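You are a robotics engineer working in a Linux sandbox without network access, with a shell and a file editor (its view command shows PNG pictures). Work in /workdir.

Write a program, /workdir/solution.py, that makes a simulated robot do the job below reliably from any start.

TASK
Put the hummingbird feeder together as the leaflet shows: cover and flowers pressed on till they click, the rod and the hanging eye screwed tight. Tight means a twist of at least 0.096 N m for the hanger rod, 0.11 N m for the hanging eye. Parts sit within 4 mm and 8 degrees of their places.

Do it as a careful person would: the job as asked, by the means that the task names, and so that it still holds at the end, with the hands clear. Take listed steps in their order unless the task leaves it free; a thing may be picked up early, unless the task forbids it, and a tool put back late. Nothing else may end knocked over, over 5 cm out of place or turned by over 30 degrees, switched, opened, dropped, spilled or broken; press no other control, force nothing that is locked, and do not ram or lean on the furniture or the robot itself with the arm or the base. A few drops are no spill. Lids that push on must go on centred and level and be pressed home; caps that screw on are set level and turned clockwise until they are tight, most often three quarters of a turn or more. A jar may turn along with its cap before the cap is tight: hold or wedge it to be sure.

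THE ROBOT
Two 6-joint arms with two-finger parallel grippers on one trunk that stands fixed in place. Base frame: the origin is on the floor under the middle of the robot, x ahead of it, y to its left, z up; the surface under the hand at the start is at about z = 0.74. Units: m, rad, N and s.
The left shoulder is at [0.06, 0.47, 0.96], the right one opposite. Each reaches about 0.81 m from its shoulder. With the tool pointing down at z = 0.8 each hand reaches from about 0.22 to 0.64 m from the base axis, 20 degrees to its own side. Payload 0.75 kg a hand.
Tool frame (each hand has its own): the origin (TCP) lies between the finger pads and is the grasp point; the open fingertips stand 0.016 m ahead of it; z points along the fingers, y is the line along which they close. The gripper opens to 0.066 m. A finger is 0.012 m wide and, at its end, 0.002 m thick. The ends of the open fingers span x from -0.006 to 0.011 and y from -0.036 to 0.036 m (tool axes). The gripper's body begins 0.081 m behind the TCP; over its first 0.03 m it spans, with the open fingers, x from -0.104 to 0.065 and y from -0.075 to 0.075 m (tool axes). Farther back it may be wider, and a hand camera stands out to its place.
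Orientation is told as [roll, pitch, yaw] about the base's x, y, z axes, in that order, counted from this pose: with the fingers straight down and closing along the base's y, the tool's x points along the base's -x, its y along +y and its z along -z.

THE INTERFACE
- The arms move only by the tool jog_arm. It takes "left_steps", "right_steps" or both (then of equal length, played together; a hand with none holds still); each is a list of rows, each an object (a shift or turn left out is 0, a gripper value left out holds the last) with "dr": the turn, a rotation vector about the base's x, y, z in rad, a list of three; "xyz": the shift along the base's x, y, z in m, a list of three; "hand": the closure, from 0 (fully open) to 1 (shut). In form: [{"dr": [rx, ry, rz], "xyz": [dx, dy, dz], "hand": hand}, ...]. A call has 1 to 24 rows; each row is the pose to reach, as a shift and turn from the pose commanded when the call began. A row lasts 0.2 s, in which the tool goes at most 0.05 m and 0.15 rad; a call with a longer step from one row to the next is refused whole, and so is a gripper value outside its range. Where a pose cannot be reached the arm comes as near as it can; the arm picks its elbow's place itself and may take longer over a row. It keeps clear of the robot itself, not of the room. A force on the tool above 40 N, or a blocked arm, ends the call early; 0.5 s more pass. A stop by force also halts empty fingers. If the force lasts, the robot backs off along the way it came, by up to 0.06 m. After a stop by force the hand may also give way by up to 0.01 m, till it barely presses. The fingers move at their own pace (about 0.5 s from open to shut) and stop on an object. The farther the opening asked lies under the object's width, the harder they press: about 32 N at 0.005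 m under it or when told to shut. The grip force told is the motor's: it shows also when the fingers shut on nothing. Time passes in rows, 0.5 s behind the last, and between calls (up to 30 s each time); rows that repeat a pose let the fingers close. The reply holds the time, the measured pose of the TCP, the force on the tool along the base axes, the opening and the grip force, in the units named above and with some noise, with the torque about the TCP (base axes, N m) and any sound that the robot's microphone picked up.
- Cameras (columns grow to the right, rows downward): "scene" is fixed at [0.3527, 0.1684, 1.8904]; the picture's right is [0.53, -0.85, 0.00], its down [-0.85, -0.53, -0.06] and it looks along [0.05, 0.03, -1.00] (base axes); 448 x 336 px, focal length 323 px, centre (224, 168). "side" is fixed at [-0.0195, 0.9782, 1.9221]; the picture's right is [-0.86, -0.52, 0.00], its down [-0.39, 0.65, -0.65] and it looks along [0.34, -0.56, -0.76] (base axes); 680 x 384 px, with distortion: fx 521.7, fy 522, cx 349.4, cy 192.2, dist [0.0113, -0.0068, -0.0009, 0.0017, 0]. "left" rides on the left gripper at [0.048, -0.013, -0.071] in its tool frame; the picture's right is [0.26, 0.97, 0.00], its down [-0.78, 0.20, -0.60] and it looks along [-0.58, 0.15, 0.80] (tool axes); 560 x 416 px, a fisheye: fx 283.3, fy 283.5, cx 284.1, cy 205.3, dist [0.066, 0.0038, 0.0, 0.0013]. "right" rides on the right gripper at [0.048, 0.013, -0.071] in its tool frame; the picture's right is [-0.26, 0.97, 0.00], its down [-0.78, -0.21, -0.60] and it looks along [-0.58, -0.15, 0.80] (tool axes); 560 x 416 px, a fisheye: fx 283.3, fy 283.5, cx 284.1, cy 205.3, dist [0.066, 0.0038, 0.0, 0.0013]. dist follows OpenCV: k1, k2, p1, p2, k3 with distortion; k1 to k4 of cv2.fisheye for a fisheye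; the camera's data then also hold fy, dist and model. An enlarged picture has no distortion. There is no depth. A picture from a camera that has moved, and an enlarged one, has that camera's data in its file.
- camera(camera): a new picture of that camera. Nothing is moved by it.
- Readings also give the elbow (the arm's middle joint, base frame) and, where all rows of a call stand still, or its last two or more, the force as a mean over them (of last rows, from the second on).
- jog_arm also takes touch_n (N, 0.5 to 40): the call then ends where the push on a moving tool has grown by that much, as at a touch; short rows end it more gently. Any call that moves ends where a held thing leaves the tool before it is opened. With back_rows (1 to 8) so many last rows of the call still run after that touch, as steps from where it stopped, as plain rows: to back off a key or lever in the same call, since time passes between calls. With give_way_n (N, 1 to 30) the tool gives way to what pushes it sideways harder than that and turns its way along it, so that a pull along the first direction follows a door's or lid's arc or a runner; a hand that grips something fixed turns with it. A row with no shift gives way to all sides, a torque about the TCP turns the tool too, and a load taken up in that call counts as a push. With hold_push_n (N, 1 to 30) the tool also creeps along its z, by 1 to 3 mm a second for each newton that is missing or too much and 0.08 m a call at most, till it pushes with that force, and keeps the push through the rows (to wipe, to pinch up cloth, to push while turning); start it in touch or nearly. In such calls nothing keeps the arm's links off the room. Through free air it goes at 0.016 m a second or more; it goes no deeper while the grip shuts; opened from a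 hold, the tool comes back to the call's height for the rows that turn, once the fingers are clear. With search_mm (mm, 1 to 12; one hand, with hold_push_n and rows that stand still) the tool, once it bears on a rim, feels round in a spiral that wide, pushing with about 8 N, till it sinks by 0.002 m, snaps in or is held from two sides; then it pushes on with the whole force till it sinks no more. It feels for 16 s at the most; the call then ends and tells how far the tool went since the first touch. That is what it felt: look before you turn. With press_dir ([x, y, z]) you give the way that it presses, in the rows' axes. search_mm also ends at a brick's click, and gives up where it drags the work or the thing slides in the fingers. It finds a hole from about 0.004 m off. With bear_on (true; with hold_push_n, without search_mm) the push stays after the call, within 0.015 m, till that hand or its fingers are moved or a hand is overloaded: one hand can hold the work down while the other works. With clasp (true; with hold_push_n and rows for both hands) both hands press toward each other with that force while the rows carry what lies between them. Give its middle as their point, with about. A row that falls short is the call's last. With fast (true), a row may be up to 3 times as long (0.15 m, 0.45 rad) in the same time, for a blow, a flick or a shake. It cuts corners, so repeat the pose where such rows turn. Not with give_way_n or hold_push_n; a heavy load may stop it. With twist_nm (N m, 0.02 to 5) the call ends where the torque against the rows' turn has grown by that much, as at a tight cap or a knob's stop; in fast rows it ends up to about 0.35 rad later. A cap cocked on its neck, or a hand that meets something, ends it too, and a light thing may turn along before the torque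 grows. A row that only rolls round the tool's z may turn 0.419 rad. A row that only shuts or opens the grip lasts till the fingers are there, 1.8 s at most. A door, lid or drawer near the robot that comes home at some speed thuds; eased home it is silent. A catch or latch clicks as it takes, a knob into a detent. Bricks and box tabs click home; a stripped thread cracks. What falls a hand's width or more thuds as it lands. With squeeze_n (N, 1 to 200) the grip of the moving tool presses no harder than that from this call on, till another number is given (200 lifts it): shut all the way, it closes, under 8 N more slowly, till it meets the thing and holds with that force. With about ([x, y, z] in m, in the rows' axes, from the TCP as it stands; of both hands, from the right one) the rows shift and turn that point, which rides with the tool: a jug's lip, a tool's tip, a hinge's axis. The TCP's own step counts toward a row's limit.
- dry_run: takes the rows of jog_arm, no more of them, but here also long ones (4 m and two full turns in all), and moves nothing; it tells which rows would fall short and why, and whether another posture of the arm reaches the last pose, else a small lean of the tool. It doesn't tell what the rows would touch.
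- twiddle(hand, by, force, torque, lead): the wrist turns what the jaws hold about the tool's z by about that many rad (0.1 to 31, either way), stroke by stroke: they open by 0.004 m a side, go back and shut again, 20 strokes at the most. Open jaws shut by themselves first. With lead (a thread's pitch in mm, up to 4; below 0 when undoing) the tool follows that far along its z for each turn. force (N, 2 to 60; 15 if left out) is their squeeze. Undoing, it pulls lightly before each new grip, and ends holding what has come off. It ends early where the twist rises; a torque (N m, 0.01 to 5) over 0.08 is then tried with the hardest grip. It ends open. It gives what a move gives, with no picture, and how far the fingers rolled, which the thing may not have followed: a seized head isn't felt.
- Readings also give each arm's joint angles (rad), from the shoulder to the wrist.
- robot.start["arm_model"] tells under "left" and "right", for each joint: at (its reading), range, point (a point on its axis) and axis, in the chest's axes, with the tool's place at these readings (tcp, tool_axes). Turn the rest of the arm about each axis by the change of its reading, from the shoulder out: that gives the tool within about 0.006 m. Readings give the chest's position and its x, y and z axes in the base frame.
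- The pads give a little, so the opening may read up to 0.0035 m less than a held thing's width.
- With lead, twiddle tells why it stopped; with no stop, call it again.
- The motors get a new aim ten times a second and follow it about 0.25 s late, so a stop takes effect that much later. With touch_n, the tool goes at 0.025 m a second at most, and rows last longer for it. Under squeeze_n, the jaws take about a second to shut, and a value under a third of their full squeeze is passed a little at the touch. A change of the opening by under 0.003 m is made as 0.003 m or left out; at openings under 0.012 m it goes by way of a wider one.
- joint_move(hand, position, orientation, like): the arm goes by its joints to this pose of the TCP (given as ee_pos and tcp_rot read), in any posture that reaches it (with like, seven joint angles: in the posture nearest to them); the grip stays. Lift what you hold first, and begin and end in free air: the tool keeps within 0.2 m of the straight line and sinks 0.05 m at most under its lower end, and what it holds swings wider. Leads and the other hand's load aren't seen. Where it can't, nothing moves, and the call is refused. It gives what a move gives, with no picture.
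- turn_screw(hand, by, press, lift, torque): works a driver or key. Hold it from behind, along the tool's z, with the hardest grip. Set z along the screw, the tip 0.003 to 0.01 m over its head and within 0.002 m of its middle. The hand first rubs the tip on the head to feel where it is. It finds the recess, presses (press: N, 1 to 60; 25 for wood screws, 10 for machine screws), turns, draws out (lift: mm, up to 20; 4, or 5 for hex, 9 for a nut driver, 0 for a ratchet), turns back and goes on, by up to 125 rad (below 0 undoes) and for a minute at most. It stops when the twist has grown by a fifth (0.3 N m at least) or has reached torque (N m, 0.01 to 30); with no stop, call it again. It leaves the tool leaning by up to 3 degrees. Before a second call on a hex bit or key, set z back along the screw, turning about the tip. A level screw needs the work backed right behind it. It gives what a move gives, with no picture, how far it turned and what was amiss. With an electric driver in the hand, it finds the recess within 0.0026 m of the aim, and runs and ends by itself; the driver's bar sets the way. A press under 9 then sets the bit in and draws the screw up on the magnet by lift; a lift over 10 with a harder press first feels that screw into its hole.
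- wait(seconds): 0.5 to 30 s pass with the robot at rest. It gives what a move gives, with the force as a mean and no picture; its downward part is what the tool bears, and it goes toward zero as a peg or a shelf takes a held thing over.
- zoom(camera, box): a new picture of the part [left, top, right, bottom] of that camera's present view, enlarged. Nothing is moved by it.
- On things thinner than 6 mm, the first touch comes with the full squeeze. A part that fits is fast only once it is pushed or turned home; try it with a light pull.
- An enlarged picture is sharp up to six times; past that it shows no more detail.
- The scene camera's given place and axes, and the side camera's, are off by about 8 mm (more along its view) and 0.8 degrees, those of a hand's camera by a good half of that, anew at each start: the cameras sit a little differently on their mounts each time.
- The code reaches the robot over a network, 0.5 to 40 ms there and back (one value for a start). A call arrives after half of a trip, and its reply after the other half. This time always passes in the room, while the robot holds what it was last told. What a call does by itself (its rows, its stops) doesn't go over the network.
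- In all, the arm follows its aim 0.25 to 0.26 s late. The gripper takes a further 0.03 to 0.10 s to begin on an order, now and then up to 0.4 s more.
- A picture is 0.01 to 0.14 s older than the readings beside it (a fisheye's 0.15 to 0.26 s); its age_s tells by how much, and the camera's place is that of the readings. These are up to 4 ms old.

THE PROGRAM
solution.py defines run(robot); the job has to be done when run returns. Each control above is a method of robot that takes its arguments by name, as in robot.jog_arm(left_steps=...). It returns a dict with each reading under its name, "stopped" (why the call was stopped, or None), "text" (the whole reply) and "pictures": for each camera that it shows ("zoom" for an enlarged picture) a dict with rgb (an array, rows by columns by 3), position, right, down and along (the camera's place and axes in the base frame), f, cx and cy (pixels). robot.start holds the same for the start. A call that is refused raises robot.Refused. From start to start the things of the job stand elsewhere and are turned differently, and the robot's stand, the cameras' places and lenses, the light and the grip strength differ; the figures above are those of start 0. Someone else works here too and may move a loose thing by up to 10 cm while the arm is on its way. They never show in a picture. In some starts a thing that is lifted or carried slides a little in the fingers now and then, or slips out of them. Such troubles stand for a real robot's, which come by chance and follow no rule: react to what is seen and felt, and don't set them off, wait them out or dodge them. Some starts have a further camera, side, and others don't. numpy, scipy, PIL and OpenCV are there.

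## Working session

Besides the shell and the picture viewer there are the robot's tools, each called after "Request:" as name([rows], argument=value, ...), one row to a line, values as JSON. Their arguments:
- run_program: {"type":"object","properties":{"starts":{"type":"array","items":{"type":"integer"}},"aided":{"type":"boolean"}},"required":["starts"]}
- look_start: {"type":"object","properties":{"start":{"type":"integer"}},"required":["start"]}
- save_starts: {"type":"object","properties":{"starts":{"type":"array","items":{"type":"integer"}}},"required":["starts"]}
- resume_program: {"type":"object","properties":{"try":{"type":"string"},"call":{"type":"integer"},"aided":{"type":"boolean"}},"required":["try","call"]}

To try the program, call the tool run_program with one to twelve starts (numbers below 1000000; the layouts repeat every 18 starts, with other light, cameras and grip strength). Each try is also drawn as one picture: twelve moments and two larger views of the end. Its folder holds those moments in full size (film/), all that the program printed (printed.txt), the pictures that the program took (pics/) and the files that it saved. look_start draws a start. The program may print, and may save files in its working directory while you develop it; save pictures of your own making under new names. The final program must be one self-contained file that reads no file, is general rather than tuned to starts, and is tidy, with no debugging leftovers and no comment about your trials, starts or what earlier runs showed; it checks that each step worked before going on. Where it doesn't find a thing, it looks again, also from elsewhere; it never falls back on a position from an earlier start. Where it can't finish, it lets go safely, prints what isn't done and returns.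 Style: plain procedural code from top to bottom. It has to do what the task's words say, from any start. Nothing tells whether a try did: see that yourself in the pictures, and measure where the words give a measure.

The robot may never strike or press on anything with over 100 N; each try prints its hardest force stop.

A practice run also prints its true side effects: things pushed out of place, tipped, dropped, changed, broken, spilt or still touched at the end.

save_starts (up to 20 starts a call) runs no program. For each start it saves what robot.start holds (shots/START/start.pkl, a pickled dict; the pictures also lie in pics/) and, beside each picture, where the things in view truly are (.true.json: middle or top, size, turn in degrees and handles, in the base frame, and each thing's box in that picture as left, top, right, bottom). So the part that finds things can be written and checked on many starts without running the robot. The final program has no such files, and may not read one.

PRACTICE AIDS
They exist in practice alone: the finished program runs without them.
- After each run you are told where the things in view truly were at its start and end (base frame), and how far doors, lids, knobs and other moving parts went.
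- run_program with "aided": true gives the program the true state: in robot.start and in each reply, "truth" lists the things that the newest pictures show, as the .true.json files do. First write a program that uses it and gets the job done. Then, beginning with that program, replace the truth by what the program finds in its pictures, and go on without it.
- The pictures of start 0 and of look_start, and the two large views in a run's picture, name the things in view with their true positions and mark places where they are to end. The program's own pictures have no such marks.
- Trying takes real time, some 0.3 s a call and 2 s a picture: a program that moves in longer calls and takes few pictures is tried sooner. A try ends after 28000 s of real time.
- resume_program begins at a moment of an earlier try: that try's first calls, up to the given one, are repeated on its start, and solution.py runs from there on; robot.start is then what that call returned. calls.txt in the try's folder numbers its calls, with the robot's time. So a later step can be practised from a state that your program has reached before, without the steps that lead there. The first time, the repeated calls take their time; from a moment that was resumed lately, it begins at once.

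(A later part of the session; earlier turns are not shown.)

```bash
cd /workdir && wc -l src/*.py dev/*.py && cat src/10_base.py src/20_arm.py src/22_paths.py
```

```text
    94 src/10_base.py
   206 src/20_arm.py
    95 src/22_paths.py
   117 src/25_shapes.py
   129 src/30_pictures.py
    92 src/35_fit.py
   180 src/40_find.py
   154 src/50_calib.py
   211 src/60_plan.py
   205 src/63_look.py
   123 src/66_handle.py
   284 src/70_steps.py
    88 src/80_run.py
     5 dev/a2.py
    28 dev/ana0.py
    26 dev/ana1.py
    10 dev/ana10.py
    24 dev/ana11.py
    12 dev/ana12.py
    18 dev/ana2.py
    69 dev/ana3.py
     9 dev/ana4.py
    10 dev/ana5.py
    23 dev/ana6.py
    26 dev/ana7.py
    11 dev/ana8.py
     6 dev/ana9.py
    22 dev/calib_off.py
    84 dev/d.py
    45 dev/e1.py
    18 dev/e2.py
    23 dev/e3.py
    11 dev/e4.py
    19 dev/e5.py
    29 dev/e6.py
    35 dev/e7.py
    14 dev/e8.py
    13 dev/full.py
    46 dev/kin.py
     9 dev/lay.py
    56 dev/lib0.py
    21 dev/libk.py
     9 dev/p1.py
    20 dev/p10.py
    19 dev/p11.py
    20 dev/p12.py
    12 dev/p13.py
    19 dev/p2.py
     6 dev/p3.py
    17 dev/p4.py
    20 dev/p5.py
    25 dev/p6.py
    36 dev/p7.py
    11 dev/p8.py
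    11 dev/p9.py
    21 dev/plot.py
     7 dev/q.py
    14 dev/r1.py
     5 dev/r10.py
    17 dev/r11.py
    11 dev/r12.py
    11 dev/r13.py
     8 dev/r14.py
    17 dev/r15.py
    35 dev/r2.py
    19 dev/r3.py
    21 dev/r4.py
    26 dev/r5.py
    26 dev/r6.py
    14 dev/r7.py
    18 dev/r8.py
    26 dev/r9.py
    13 dev/res.py
    92 dev/shapefit.py
     3 dev/sub.py
     7 dev/t1.py
    22 dev/t2.py
    11 dev/t3.py
     8 dev/t4.py
    12 dev/t5.py
     9 dev/t6.py
     7 dev/t7.py
     3 dev/t8.py
    10 dev/t9.py
    70 dev/tail.py
    10 dev/tru.py
   151 dev/vis0.py
    15 dev/x1.py
     5 dev/x2.py
    18 dev/x3.py
    13 dev/x4.py
    15 dev/x5.py
    14 dev/x6.py
    17 dev/x7.py
    15 dev/x8.py
  3761 total
"""Put the hummingbird feeder together: ring, cover, flowers, rod, moat, hanging eye."""
from contextlib import suppress
from itertools import product
from types import SimpleNamespace

import cv2
import numpy as np
from numpy.linalg import inv as inverse
from scipy.spatial.transform import Rotation

SIDES = ('left', 'right')
TABLE = 0.74
TRAY = 0.744
UP = np.array([0.0, 0.0, 1.0])
MM = 0.001

world = SimpleNamespace()


class Trouble(Exception):
    """A step did not work; it may be tried again."""


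# ---------------------------------------------------------------- geometry

def unit(v):
    return v / np.maximum(np.linalg.norm(v, axis=-1, keepdims=True), 1e-12)


def turn(vector):
    return cv2.Rodrigues(np.array(vector, float))[0]


def turn_vector(R):
    return Rotation.from_matrix(R).as_rotvec()


def frame(R=None, p=(0, 0, 0)):
    T = np.eye(4)
    T[:3, 3] = p
    if R is not None:
        T[:3, :3] = R
    return T


def apply(T, points):
    return np.asarray(points) @ T[:3, :3].T + T[:3, 3]


def shifted(T, shift):
    return frame(T[:3, :3], T[:3, 3] + shift)


def twist(x):
    """The pose given by a rotation vector and a shift."""
    return frame(turn(x[:3]), x[3:])


def twist_jacobian(pose_of, x):
    """How pose_of(x) turns about the origin and shifts with each element of x."""
    back = inverse(pose_of(x))
    columns = []
    for step in np.eye(len(x)) * 1e-6:
        D = pose_of(x + step) @ back
        columns.append([D[2, 1], D[0, 2], D[1, 0], *D[:3, 3]])
    return np.array(columns).T / 1e-6


def between(A, B, share):
    spin = turn_vector(B[:3, :3] @ A[:3, :3].T)
    return frame(turn(spin * share) @ A[:3, :3], A[:3, 3] + (B[:3, 3] - A[:3, 3]) * share)


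def turn_between(A, B):
    return np.linalg.norm(turn_vector(B[:3, :3] @ A[:3, :3].T))


def heading(angle):
    return np.array([np.cos(angle), np.sin(angle), 0.0])


def angle_between(a, b):
    return np.arccos(np.clip(unit(a) @ unit(b), -1, 1))


def gap(a, b):
    """The level distance between two points."""
    return np.hypot(a[0] - b[0], a[1] - b[1])


def tool_axes(yaw, lean=0.0):
    """Fingers down with the camera behind them as seen along yaw; the tips lean on along yaw."""
    return turn(UP * yaw) @ turn([0, -lean, 0]) @ np.diag([-1.0, 1.0, -1.0])


# ---------------------------------------------------------------- the arms

JOINT_LOW = np.array([-2.9, -1.6, 0.6, -2.4, 0.18, -2.95])
JOINT_HIGH = np.array([2.9, 1.19, 2.9, 2.4, 2.1, 2.95])
FLANGE = np.array([[0.0, 0.0, 1.0], [0.0, 1.0, 0.0], [-1.0, 0.0, 0.0]])
# how far each joint's command has to lie from it, against friction and weight, to raise or to lower its reading
LEADS = np.array([[3, -5, -3, 3, 5, 3], [-3, -50, -11, -4, -5, -4]]) * 0.001
OPEN = 0.066


def call(control, **arguments):
    reply = getattr(world.robot, control)(**arguments)
    if 'left_ee_pos' in reply:
        world.reading = reply
    world.heard += [line for line in reply['text'].splitlines() if line.startswith('heard')]
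    return reply


def describe_arm(start, side):
    """Link lengths from the robot's own model; errors holds joint zeros, stand and camera mount."""
    model = start['arm_model'][side]
    shoulder, elbow, wrist = np.array(model['point'])[[1, 3, 5]]
    upper = elbow - shoulder
    bend = np.arctan2(upper @ np.cross(model['axis'][1], UP), upper[2]) - model['at'][1]
    return SimpleNamespace(
        shoulder=shoulder + start['chest position'], upper=np.linalg.norm(upper), bend=bend,
        fore=np.linalg.norm(wrist - elbow), hand=np.linalg.norm(model['tcp'] - wrist),
        mount=inverse(read_pose(side)) @ told_pose(start['pictures'][side]), errors=np.zeros(18),
        leads=LEADS.copy(), command=None, sure=False, parked=False, load=None)


def forward(side, q):
    arm = world.arms[side]
    swing = turn(UP * q[0])
    elbow = arm.shoulder + swing @ turn([0, q[1] + arm.bend, 0]) @ UP * arm.upper
    fore = swing @ turn([0, q[1] + q[2] - np.pi / 2, 0])
    R = fore @ turn([q[3], 0, 0]) @ turn([0, q[4], 0]) @ turn([q[5], 0, 0]) @ FLANGE
    return frame(R, elbow + fore[:, 0] * arm.fore + R[:, 2] * arm.hand)


def backward(side, T):
    """The joint angles, elbow up, for a pose of the tool; a pose too far gives the stretched arm."""
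    arm = world.arms[side]
    w = T[:3, 3] - T[:3, 2] * arm.hand - arm.shoulder
    out, far = np.hypot(w[0], w[1]), np.linalg.norm(w)
    cosine = (arm.upper ** 2 + far ** 2 - arm.fore ** 2) / (2 * arm.upper * far)
    upper = np.arctan2(out, w[2]) - np.arccos(np.clip(cosine, -1, 1))
    pitch = np.arctan2(arm.upper * np.cos(upper) - w[2], out - arm.upper * np.sin(upper))
    swing, lift = np.arctan2(w[1], w[0]), upper - arm.bend
    M = (turn(UP * swing) @ turn([0, pitch, 0])).T @ T[:3, :3] @ FLANGE.T
    return np.array([swing, lift, pitch - lift + np.pi / 2, np.arctan2(M[1, 0], -M[2, 0]),
                     np.arccos(np.clip(M[0, 0], -1, 1)), np.arctan2(M[0, 1], M[0, 2])])


def stand(side, errors):
    shoulder = frame(None, world.arms[side].shoulder)
    return shoulder @ twist(errors[6:12]) @ inverse(shoulder)


def true_tool(side, q, errors=None):
    errors = world.arms[side].errors if errors is None else errors
    return stand(side, errors) @ forward(side, q + errors[:6])


def true_camera(side, q, errors=None):
    errors = world.arms[side].errors if errors is None else errors
    return true_tool(side, q, errors) @ world.arms[side].mount @ twist(errors[12:])


def joints_for(side, T):
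    """The joint readings at which the tool truly has the pose T."""
    errors = world.arms[side].errors
    return backward(side, inverse(stand(side, errors)) @ T) - errors[:6]


def within_limits(q):
    return bool(np.all(q > JOINT_LOW) and np.all(q < JOINT_HIGH))


def read_pose(side):
    R = Rotation.from_euler('xyz', world.reading[side + '_tcp_rot']).as_matrix()
    return frame(R @ tool_axes(0.0), world.reading[side + '_ee_pos'])


def joints(side):
    return backward(side, read_pose(side))


def tool(side):
    return true_tool(side, joints(side))


def opening(side):
    return world.reading[side + '_finger_gap']


def rows_between(start, poses):
    return [dict(xyz=(T[:3, 3] - start[:3, 3]).tolist(), dr=turn_vector(T[:3, :3] @ start[:3, :3].T).tolist())
            for T in poses]


def guess_command(side, lead):
    """After a stop or a push, the pose that the robot holds as its command is only roughly known."""
    arm = world.arms[side]
    arm.command, arm.sure = joints(side) + lead, False


def command_anew(side):
    """In free air, replace a guessed command by a known one that leaves the arm where it is."""
    arm = world.arms[side]
    if not arm.sure:
        q = joints(side) + arm.leads.mean(axis=0)
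        T = forward(side, q)
        call('joint_move', hand=side, position=T[:3, 3].tolist(), like=list(world.reading[side + '_joint angles']),
             orientation=Rotation.from_matrix(T[:3, :3] @ tool_axes(0.0).T).as_euler('xyz').tolist())
        arm.command, arm.sure = q, True


def aims_along(side, path):
    """What to tell the joints so that they run along path, and how far each last runs one way."""
    arm = world.arms[side]
    here = anchor = joints(side)
    lead, runs, aims = arm.command - here, np.zeros(6), []
    for q in path:
        step = np.where(np.abs(q - anchor) > 0.0015, q - anchor, 0)
        new = np.select([step > 0, step < 0], arm.leads, lead)
        if np.abs(new - lead).max() > 0.012:
            aims.append(here + new)
        aims.append(q + new)
        here, lead, anchor, runs = q, new, anchor + step, step + runs * (runs * step >= 0)
    return aims, runs


def follow(side, path):
    """Run through a list of joint readings, and learn from where the joints come to rest."""
    arm = world.arms[side]
    aims, runs = aims_along(side, path)
    poses = [forward(side, arm.command)]
    for q in aims:
        start, end = poses[-1], forward(side, q)
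        count = int(max(np.linalg.norm(end[:3, 3] - start[:3, 3]) / 0.048, turn_between(start, end) / 0.145)) + 1
        poses += [between(start, end, (k + 1) / count) for k in range(count)]
    arm.parked = False
    for first in range(0, len(poses) - 1, 24):
        rows = rows_between(poses[first], poses[first + 1:first + 25])
        stopped = call('jog_arm', **{side + '_steps': rows})['stopped']
        if stopped:
            guess_command(side, 0)
            raise Trouble(f'the {side} arm was stopped: {stopped}')
    arm.command, short = aims[-1], path[-1] - joints(side)
    if arm.sure and world.reading[side + '_force'][2] < 5:
        arm.leads += np.array([runs > 0.004, runs < -0.004]) * np.clip(0.2 * short, -0.002, 0.002)
    arm.sure &= bool(np.abs(short).max() < 0.05)


def push(side, rows, force, **options):
    """Play rows while the hand pushes down; the soft joints are driven so that the push has no sideways part."""
    arm, q = world.arms[side], joints(side)
    J = np.array([(forward(side, q + step) - forward(side, q))[:3, 3] for step in np.eye(6) * 1e-6]).T
    way = -UP if 'search_mm' in options else -unit(J @ J[2] * 1e12)
    reply = call('jog_arm', **{side + '_steps': rows}, hold_push_n=max(1, force * -way[2]), press_dir=way.tolist(), **options)
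    guess_command(side, arm.leads.mean(axis=0) * (1, 0, 1, 1, 1, 1))
    return reply


def eased(side, joints_at, stride):
    """Points of the path joints_at(0..1) that start and end gently and fit into rows."""
    fine = [forward(side, joints_at(share)) for share in np.linspace(0, 1, 13)]
    need = max(max(np.linalg.norm(b[:3, 3] - a[:3, 3]) / stride, turn_between(a, b) / 0.13)
               for a, b in zip(fine, fine[1:]))
    count = int(need * 12) + 3
    speed = np.minimum(1.0, np.minimum(np.arange(1, count + 1), np.arange(count, 0, -1)) / 3.0)
    speed = np.r_[speed[:1], speed] if count > 4 else speed
    return [joints_at(share) for share in np.cumsum(speed) / speed.sum()]


def swing_to(side, goal, stride=0.04):
    """Go to the joint readings goal, each joint turning evenly."""
    command_anew(side)
    start = joints(side)
    follow(side, eased(side, lambda share: start + share * (goal - start), stride) + [goal])


def line_to(side, goal, stride=0.02):
    """Go straight to the true pose goal."""
    start = tool(side)
    follow(side, eased(side, lambda share: joints_for(side, between(start, goal, share)), stride))


def settle(side, goal, aside, above=0.005):
    """Come to rest at goal, which is in free air, with so much play in place and in height."""
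    command_anew(side)
    for count in range(12):
        miss = np.linalg.norm((tool(side) - goal)[:3, 3] / (aside, aside, above))
        if miss < 1 + 0.2 * count and turn_between(tool(side), goal) < 0.02 + 0.002 * count:
            return
        line_to(side, goal, 0.01)
    raise Trouble(f'the {side} hand does not come to rest where it should')


def set_opening(side, width, squeeze=200):
    closure = float(np.clip(1 - width / OPEN, 0, 1))
    call('jog_arm', **{side + '_steps': [dict(hand=closure)]}, squeeze_n=squeeze)



# ---------------------------------------------------------------- keeping clear of things

TIP, TIP_HALF = np.array([0.002, 0.0, 0.0155]), 0.0075
BLOCKS = np.array([[[-0.030, -0.077, -0.115], [0.030, 0.077, -0.072]],
                   [[0.030, -0.028, -0.105], [0.070, 0.028, -0.062]],
                   [[-0.108, -0.030, -0.140], [-0.030, 0.030, -0.085]],
                   [[-0.050, -0.050, -0.240], [0.050, 0.050, -0.115]]])


def corners(low, high):
    return np.array([[x, y, z] for x in (low[0], high[0]) for y in (low[1], high[1]) for z in (low[2], high[2])])


def hand_corners(width):
    """Corners of the hand in the tool's axes; the first eight are the fingertips."""
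    half = width / 2
    return np.vstack([corners(TIP - (TIP_HALF, half + 0.003, 0), TIP + (TIP_HALF, half + 0.003, 0)),
                      corners((-0.030, -half - 0.028, -0.050), (0.030, half + 0.028, -0.050)),
                      *[corners(*block) for block in BLOCKS]])


def hand_distance(points, width):
    """About how far the nearest of the points, in the tool's axes, is from the hand."""
    x, y, z = np.abs(points[:, 0] - TIP[0]), np.abs(points[:, 1]) - width / 2, points[:, 2]
    back = np.clip(TIP[2] - z, 0, 0.066)
    fingers = np.max([z - TIP[2], -0.075 - z, x - TIP_HALF - 0.36 * back, -y, y - 0.003 - 0.38 * back], axis=0)
    blocks = np.maximum(BLOCKS[:, None, 0] - points, points - BLOCKS[:, None, 1]).max(axis=2)
    return min(fingers.min(), blocks.min())


def obstacles(*spared):
    """Points on everything that stands on the table, but for the spared parts."""
    clouds = [apply(part.pose, KINDS[part.kind].cloud) for part in world.parts
              if not any(part is other for other in spared)]
    return np.vstack(clouds + [world.fixed])


def clearance(T, width, cloud):
    """The room that the hand at pose T has from the table and the cloud."""
    near = cloud[np.linalg.norm(cloud - apply(T, (0, 0, -0.06)), axis=1) < 0.2]
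    heights = apply(T, hand_corners(width))[:, 2]
    room = min(heights[:8].min() - TABLE, heights[8:].min() - TRAY - 0.004)
    return min(room, hand_distance(apply(inverse(T), near), width)) if len(near) else room


def load_clearance(kind, T, cloud):
    """The room that a carried part at pose T has from the table and the cloud."""
    shape = KINDS[kind]
    points = apply(inverse(T), cloud)
    outside = np.max([np.hypot(points[:, 0], points[:, 1]) - shape.radius, -points[:, 2],
                      points[:, 2] - shape.height], axis=0)
    return min(outside.min(initial=1.0), apply(T, shape.cloud)[:, 2].min() - TRAY)


def raised(side, T, level):
    """T lifted to level, and drawn toward the shoulder where the arm would fall short."""
    arm = world.arms[side]
    T = shifted(T, max(0.0, level - T[2, 3]) * UP)
    wrist = T[:3, 3] - T[:3, 2] * arm.hand - arm.shoulder
    room = np.sqrt((arm.upper + arm.fore - 0.02) ** 2 - wrist[2] ** 2) / np.hypot(wrist[0], wrist[1])
    return shifted(T, wrist * (1, 1, 0) * min(0.0, room - 1))


def travel(side, goal, load=None, margin=0.016):
    """Go to the true pose goal: up as little as clears everything, across, and down."""
    start, cloud, width = tool(side), obstacles(load), opening(side)

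    def room(q):
        T = true_tool(side, q)
        carried = load_clearance(load.kind, T @ inverse(load.grip.pose), cloud) - 0.006 if load else 1.0
        return min(clearance(T, width, cloud), carried)

    for level in np.arange(min(start[2, 3], goal[2, 3]), 1.12, 0.015):
        high = [raised(side, T, level) for T in (start, goal)]
        first, last = [joints_for(side, T) for T in high]
        if all(room(first + share * (last - first)) > margin for share in np.linspace(0, 1, 17)):
            break
    if high[0][2, 3] > start[2, 3] + 0.004:
        line_to(side, high[0], 0.025)
    swing_to(side, last, 0.025 if load else 0.04)
    if high[1][2, 3] > goal[2, 3] + 0.004:
        line_to(side, goal, 0.025)


def withdraw(side):
    """Take an empty hand up and out of the way of the other arm and of the scene camera."""
    arm = world.arms[side]
    if not arm.parked:
        outward = 0.9 if side == 'left' else -0.9
        if tool(side)[2, 3] < 0.9:
            line_to(side, raised(side, tool(side), 0.92), 0.03)
        travel(side, frame(tool_axes(outward), arm.shoulder + 0.28 * heading(outward) + 0.1 * UP), margin=0.04)
        arm.parked = True
```

```bash
cd /workdir && cat src/25_shapes.py src/30_pictures.py src/35_fit.py
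```

```text
# ---------------------------------------------------------------- the parts' shapes (mm)

MOAT_RIM = 20.9


def around(radius, height, angles):
    return np.c_[radius * np.cos(angles), radius * np.sin(angles), np.full(len(angles), height)]


def lathe(profile, pose=None, spacing=1.5):
    """Rows of a point and the normals on its two sides, wherever a turned body can show an outline.

    The profile is a list of (radius, height) with the solid on its left."""
    profile = np.array(profile, float)
    along = np.diff(profile, axis=0)
    normals = unit(np.c_[along[:, 1], -along[:, 0]])
    rows = []
    for k, (radius, height) in enumerate(profile[:-1]):
        count = int(np.clip(2 * np.pi * radius / spacing, 24, 200))
        angles = np.arange(count) * 2 * np.pi / count
        if k and along[k - 1, 0] * along[k, 1] > along[k - 1, 1] * along[k, 0]:
            rows.append(np.c_[around(radius, height, angles), around(*normals[k - 1], angles),
                              around(*normals[k], angles)])
        steps = int(np.linalg.norm(along[k]) / spacing + 0.5) if normals[k, 0] > 0.01 else 0
        for share in (np.arange(steps) + 0.5) / max(steps, 1):
            rows.append(np.c_[around(*(profile[k] + share * along[k]), angles),
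                              around(*normals[k], angles - np.pi / count),
                              around(*normals[k], angles + np.pi / count)])
    rows = np.vstack(rows).reshape(-1, 3, 3)
    if pose is not None:
        rows = rows @ pose[:3, :3].T
        rows[:, 0] += pose[:3, 3]
    rows[:, 0] *= MM
    return rows


def hoop(radius, wire, height=0.0):
    angles = np.arange(18) * np.pi / 8
    return np.c_[radius + wire * np.cos(angles), height + wire * np.sin(angles)]


def disc(radius, low, high):
    return [(0, low), (radius, low), (radius, high), (0, high)]


def fifths(radius):
    return [frame(turn(UP * angle), radius * heading(angle)) for angle in np.arange(5) * 2 * np.pi / 5]


def make_kind(colour, radius, height, pieces, solid=(), sheen=0.0, thin=(), faint=()):
    """solid holds the slices that hide outlines. A face seen at a cosine under sheen is too pale to measure, which
    does not matter on the thin pieces; the faint pieces are never measured."""
    rows, points = np.vstack([*pieces, *thin]), np.vstack([*pieces, *thin, *faint])[:, 0]
    sheen = sheen * (np.arange(len(rows)) < sum(map(len, pieces)))
    cells = np.unique(np.round(points / (3 * MM)), axis=0, return_index=True)[1]
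    return SimpleNamespace(colour=colour, radius=radius * MM, height=height * MM, rows=rows, cloud=points[cells],
                           discs=np.reshape(solid, (-1, 4)) * MM, sheen=sheen)


def slices(profile, middle=(0, 0)):
    """Level discs (x, y, z, radius) through a solid turned body."""
    profile = np.array(profile, float)
    points = np.vstack([np.linspace(a, b, int(abs(b[1] - a[1]) / 1.5) + 2) for a, b in zip(profile, profile[1:])])
    return [(*middle[:2], height, radius) for radius, height in np.unique(points, axis=0)]


def make_cover(holes):
    body = [(63, 0), (65.9, 0), (65.9, 7.7), (62.9, 11), (16, 11), (16, 25.3), (14.5, 26.8), (0, 26.8)]
    hole = [(12, 11), (8.4, 11), (8.4, 9.3), (12, 9.3)]
    return make_kind('red', 66, 27, [lathe(body), *[lathe(hole, fifths(44)[k]) for k in holes]], sheen=0.15)


def make_kinds():
    lying = frame(turn([0, np.pi / 2, 0]))
    bowl = [(61.4, 10.8), (65.9, 10.8), (65.9, 12.6), (61.4, 12.6), (61.4, 34), (0, 34)]
    stem = [(0, 0), (7.3, 0), (8, 0.8), (8, 7.5), (10.75, 7.5), (10.9, 16.5)]
    petal = disc(7.6, 20.2, 21)
    rod = [(0, 0), (2, 0), (3.8, 4), (3.8, 31), (9, 31), (9, 55), (3.8, 55), (3.8, 97.1), (8.8, 97.1), (8.8, 103.6),
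           (2.75, 103.6), (2.75, 132), (1.7, 135.3), (0, 135.3)]
    moat = [(0, 0), (23.9, 0), (24.8, 0.7), (25, 20.2), (23.9, MOAT_RIM), (0, MOAT_RIM)]
    return dict(
        bowl=make_kind('clear', 66, 34, [lathe(bowl)], slices(bowl), faint=[lathe(disc(60, 0, 1))]),
        ring=make_kind('red', 95, 14, [
            lathe([(64, 0.4), (66.4, 0.4), (66.4, 13.3), (62.9, 13.3), (62.9, 0.4), (64, 0.4)]),
            lathe(hoop(92, 2.85, 7.3), None, 3),
            *[lathe([(2.4, 70), (2.4, 86)], shifted(pose @ lying, 7.3 * UP)) for pose in fifths(0)]]),
        cover=make_cover(range(5)),
        flower=make_kind('gold', 14, 21, [lathe(stem, None, 0.8)],
                         sum([slices(petal, pose[:3, 3]) for pose in fifths(6.6)], slices(stem)), 0.3,
                         thin=[lathe(petal, pose, 0.8) for pose in fifths(6.6)]),
        rod=make_kind('gold', 9, 135, [lathe(rod)], slices(rod)),
        moat=make_kind('red', 25, 24, [lathe(moat), lathe(disc(7, 20, 24))], slices(moat), 0.15),
        eye=make_kind('gold', 15, 42, [lathe([(0, 0), (8.8, 0), (8.8, 0.3)], None, 0.8), lathe([(8.8, 15.7), (8.8, 16), (0, 16)], None, 0.8),
                                       lathe(hoop(12.3, 2.5), shifted(lying, 27.3 * UP))], slices(disc(8.8, 0, 16))))


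KINDS = make_kinds()


def outline(kind, eye, most):
    """Points of the outline seen from eye, and their outward normals, in the part's axes."""
    rows, discs = KINDS[kind].rows, KINDS[kind].discs
    facing = np.einsum('nkj,nj->nk', rows[:, 1:], unit(eye - rows[:, 0]))
    found = np.flatnonzero((facing.min(axis=1) < 0) & (facing.max(axis=1) > KINDS[kind].sheen))
    points = rows[found, 0]
    normals = unit(np.einsum('nkj,nk->nj', rows[found, 1:], np.abs(facing[found, ::-1])))
    rays = points + 0.15 * MM * normals - eye
    crossing = eye[:2] + rays[:, None, :2] * ((discs[:, 2] - eye[2]) / rays[:, 2:])[:, :, None]
    free = np.flatnonzero(np.all(np.linalg.norm(crossing - discs[:, :2], axis=2) > discs[:, 3], axis=1))
    free = free[np.linspace(0, len(free) - 1, min(most, len(free))).astype(int)]
    return points[free], normals[free]


def middle(part):
    return apply(part.pose, (0, 0, KINDS[part.kind].height / 2))


# ---------------------------------------------------------------- pictures

FINEST = 0.22 * MM


def told_pose(picture):
    axes = np.array([picture['right'], picture['down'], picture['along']]).T
    return frame(Rotation.from_matrix(axes).as_matrix(), picture['position'])


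def pixels(view, X):
    """Where points given in the camera's axes lie in the picture."""
    if view.get('model') == 'fisheye':
        off = np.hypot(X[..., 0], X[..., 1])
        angle = np.arctan2(off, X[..., 2])
        scale = angle * np.polyval([*view['dist'][::-1], 1], angle ** 2) / np.maximum(off, 1e-12)
    else:
        scale = 1 / np.maximum(X[..., 2], 1e-6)
    focal = np.array([view['f'], view.get('fy', view['f'])])
    return X[..., :2] * scale[..., None] * focal + (view['cx'] - 0.5, view['cy'] - 0.5)


def project(view, points):
    return pixels(view, apply(inverse(view['pose']), points))


def sample(image, places):
    places = places.astype(np.float32)
    return cv2.remap(image, places[..., 0], places[..., 1], cv2.INTER_LINEAR)


def camera_pose(view, errors=None):
    if view['camera'] == 'scene':
        return told_pose(view) @ twist(world.scene_errors if errors is None else errors)
    return true_camera(view['camera'], view['joints'], errors)


def behind_fingers(view, X):
    """Which points, given in a hand camera's axes, its fingers hide."""
    arm, half = world.arms[view['camera']], view['opening'] / 2 + 0.001
    mount = arm.mount @ twist(arm.errors[12:])
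    faces = np.array([[0, -1, -0.09, half + 0.001], [0, 1, 0.75, -half - 0.015], [1, 0, 0.2, -0.012], [-1, 0, 0.3, -0.01],
                      [0, 0, 1, -0.0165], [0, 0, -1, -0.06]])
    hidden = np.zeros(len(X), bool)
    for way in (1, -1):
        near, far = [points * (1, way, 1) @ faces[:, :3].T + faces[:, 3] for points in (mount[:3, 3], apply(mount, X))]
        share = near / (near - far + 1e-12)
        hidden |= np.where(far < near, share, 0).max(axis=1) < np.where(far < near, 1, share).min(axis=1)
    return hidden


def as_view(camera, picture):
    view = dict(picture, camera=camera)
    if camera in SIDES:
        view['joints'] = backward(camera, told_pose(view) @ inverse(world.arms[camera].mount))
        view['opening'] = opening(camera)
    view['pose'] = camera_pose(view)
    return view


def calm_down(camera):
    """A hand camera's picture is older than the readings, so its arm has to be at rest."""
    if camera in SIDES:
        call('wait', seconds=0.5)


def wide_view(camera):
    calm_down(camera)
    return as_view(camera, call('camera', camera=camera)['pictures'][camera])


def close_view(camera, points):
    """An enlarged picture that holds the given points, as far as the camera sees them, no finer than is of use."""
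    calm_down(camera)
    lens = world.lenses[camera]
    pose = camera_pose(dict(lens, camera=camera, joints=joints(camera) if camera in SIDES else None))
    places = project(dict(lens, pose=pose), points)
    size = np.array(lens['rgb'].shape[1::-1])
    low, high = np.clip(places.min(0), 0, size), np.clip(places.max(0), 0, size)
    half = np.clip((high - low).max() / 2, 45, size.min() / 2)
    middle = np.clip((low + high) / 2, half, size - half)
    box = np.r_[middle - half, middle + half].astype(int).tolist()
    view = as_view(camera, call('zoom', camera=camera, box=box)['pictures']['zoom'])
    scale = min(1.0, np.linalg.norm(np.mean(points, axis=0) - pose[:3, 3]) / view['f'] / FINEST)
    view['rgb'] = cv2.resize(view['rgb'], None, fx=scale, fy=scale, interpolation=cv2.INTER_AREA)
    return view | {key: view[key] * scale for key in ('f', 'fy', 'cx', 'cy') if key in view}


def white_of(rgb):
    """The colour that this camera gives to the cream trays."""
    colours = rgb[::3, ::3].reshape(-1, 3).astype(np.float32)
    return np.median(colours[colours[:, 2] >= np.percentile(colours[:, 2], 90)], axis=0)


def ramp(values, zero, one):
    return np.clip((values - zero) / (one - zero), 0, 1)


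def colour_share(colours, colour):
    """From 0 to 1: how much white-balanced colours look like the given material."""
    red, green, blue = np.moveaxis(colours + 0.03, -1, 0)
    if colour == 'red':
        return ramp(green / red, 0.62, 0.46) * ramp(red, 0.14, 0.22) * ramp(blue / green, 0.62, 0.8)
    if colour == 'gold':
        return ramp(blue / green, 0.62, 0.48) * ramp(green / red, 0.45, 0.55) * ramp(red, 0.16, 0.26)
    if colour == 'clear':
        return ramp(blue / red, 0.72, 0.8) * ramp(red, 0.3, 0.4)
    return ramp(blue / red, 0.85, 0.92) * ramp(red, 0.5, 0.6)


def balanced(view):
    if 'balanced' not in view:
        view['balanced'] = cv2.GaussianBlur(view['rgb'] / world.white[view['camera']], (0, 0), 0.6)
    return view['balanced']


def top_view(views, low, high, height):
    """The pictures laid onto a level plane, one pixel to a millimetre; rows run along x."""
    grid = np.stack(np.meshgrid(*[np.arange(low[k], high[k], MM) for k in (0, 1)], [height], indexing='ij'), -1)
    image = np.zeros(grid.shape[:2] + (3,), np.float32)
    best = np.zeros(grid.shape[:2])
    for view in views:
        places = project(view, grid[:, :, 0])
        inside = np.minimum(places, np.array(view['rgb'].shape[1::-1]) - 1 - places).min(axis=2)
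        image[inside > best] = sample(balanced(view), places)[inside > best]
        best = np.maximum(best, inside)
    return image


# ---------------------------------------------------------------- fitting outlines

CONTRAST = dict(red=(1, -1, 0), gold=(0, 1, -1), clear=(-1, 0, 1))
DARK = 0.24
GAMMA = 2.2
# by how many pixels a whole outline may seem too wide or too narrow
SWELL = 0.5


def find_edges(view, colour, places, ways, reach):
    """Search across an outline for the edge of a material: its offset in pixels, and whether it was found."""
    offsets = np.arange(-reach - 3, reach + 3.1, 0.5)
    colours = sample(balanced(view), places[:, None] + ways[:, None] * offsets[:, None])
    share = colour_share(colours, colour)
    tint = np.log(colours + 0.06) @ np.float32(CONTRAST[colour])
    count = len(offsets) - 12

    def mean(values, first, last):
        return sum(values[:, k:k + count] for k in range(first, last)) / (last - first)

    if reach > 3:
        score = mean(share, 1, 6) - mean(share, 7, 12)
        good = score > 0.45
        score = score - 0.25 * np.abs(offsets[6:-6]) / reach
    else:
        step = mean(tint, 2, 6) - mean(tint, 7, 11)
        peak = np.pad((step[:, 1:-1] >= step[:, :-2]) & (step[:, 1:-1] >= step[:, 2:]), ((0, 0), (1, 1)))
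        good = peak & (step > (0.05 if colour == 'clear' else 0.12)) & (mean(share, 9, 13) < 0.4)
        score = good * (1 + np.minimum(step, 0.4) - 0.1 * np.abs(offsets[6:-6]))
    if colour == 'red':
        good &= mean(colour_share(colours, 'gold'), 9, 13) < 0.6
    rows, best = np.arange(len(places)), (score + good).argmax(axis=1)
    across = colours[rows[:, None], best[:, None] + np.arange(13)] ** GAMMA
    inner, outer = across[:, 1:3].mean(axis=1), across[:, 10:12].mean(axis=1)
    change = inner - outer - 0.6 * (inner - outer).mean(axis=1, keepdims=True)
    cover = ((across[:, 2:11] - outer[:, None]) * change[:, None]).sum(axis=2)
    cover /= np.maximum(((inner - outer) * change).sum(axis=1, keepdims=True), 1e-5)
    found = good[rows, best] & (outer.max(axis=1) > DARK ** GAMMA)
    return offsets[best + 6] + 0.5 * (np.clip(cover, 0, 1).sum(axis=1) - 4.5), found


def match(view, kind, pose, reach, camera=None):
    """Lay a part's outline on a picture: how far its edges lie off, and how a twist of the part would move them."""
    seen = inverse(view['pose'] if camera is None else camera) @ pose
    shape = KINDS[kind]
    size = view['f'] * max(shape.radius, shape.height / 3) / np.linalg.norm(seen[:3, 3])
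    points, normals = outline(kind, inverse(seen)[:3, 3], int(np.clip(5 * size, 40, 700)))
    X = apply(seen, points)
    places = pixels(view, X)
    ways = (pixels(view, X + 1e-5 * normals @ seen[:3, :3].T) - places) / 1e-5
    keep = (X[:, 2] > 0.02) & np.all((places > 5) & (places < np.array(view['rgb'].shape[1::-1]) - 6), axis=1)
    if view['camera'] in SIDES:
        keep &= ~behind_fingers(view, X)
    total = max(keep.sum(), 0.3 * len(keep))
    if not keep.any():
        return SimpleNamespace(off=np.zeros(0), effect=np.zeros((0, 6)), total=total, absent=0)
    places, scale, ways = places[keep], np.linalg.norm(ways[keep], axis=1), unit(ways[keep])
    off, found = find_edges(view, shape.colour, places, ways, reach)
    inside = sample(balanced(view), places[:, None] - ways[:, None] * [[2], [5]])
    material = np.max([colour_share(inside, colour) for colour in {shape.colour, 'red', 'gold'}], axis=(0, 2))
    absent = ~found & (material < 0.2) & (inside[:, 0].max(axis=1) > 1.5 * DARK)
    points, normals = apply(pose, points[keep]), normals[keep] @ pose[:3, :3].T
    effect = np.c_[np.cross(points, normals), normals] * scale[:, None]
    return SimpleNamespace(off=off[found], effect=effect[found], total=total, absent=absent.sum(),places=places,found=found,local=apply(inverse(pose),points)[found],normal=(normals@pose[:3,:3])[found],scale=scale[found])


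def weights(off, reach):
    return 1 / (1 + (off / (0.25 * reach)) ** 2) / (0.5 * reach) ** 2


def fit(views, kind, pose, spread, reaches, pivot=None):
    """Move a part from pose, as far as spread allows about pivot's axes or its own, until its outline fits.

    Gives the pose and a score: the share of the outline that is seen, less the share that is plainly not there."""
    x, prior = np.zeros(6), np.diag(np.r_[spread, SWELL] ** -2)
    pivot = pose if pivot is None else pivot

    def pose_of(y):
        return pivot @ twist(y) @ inverse(pivot) @ pose
    for reach in reaches:
        matches = [match(view, kind, pose_of(x), reach) for view in views]
        off = np.concatenate([m.off for m in matches])
        effect = np.c_[np.vstack([m.effect for m in matches]) @ twist_jacobian(pose_of, x), np.ones(len(off))]
        weight = weights(0.3 * off, reach)
        for _ in range(5):
            step = np.linalg.solve(effect.T * weight @ effect + prior, effect.T * weight @ off - prior[:, :6] @ x)
            weight = weights(off - effect @ step, reach)
        x = x + step[:6]
    confirmed = np.sum(np.abs(off - effect @ step) < 1.0)
    return pose_of(x), (confirmed - sum(m.absent for m in matches)) / max(1, sum(m.total for m in matches))
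```

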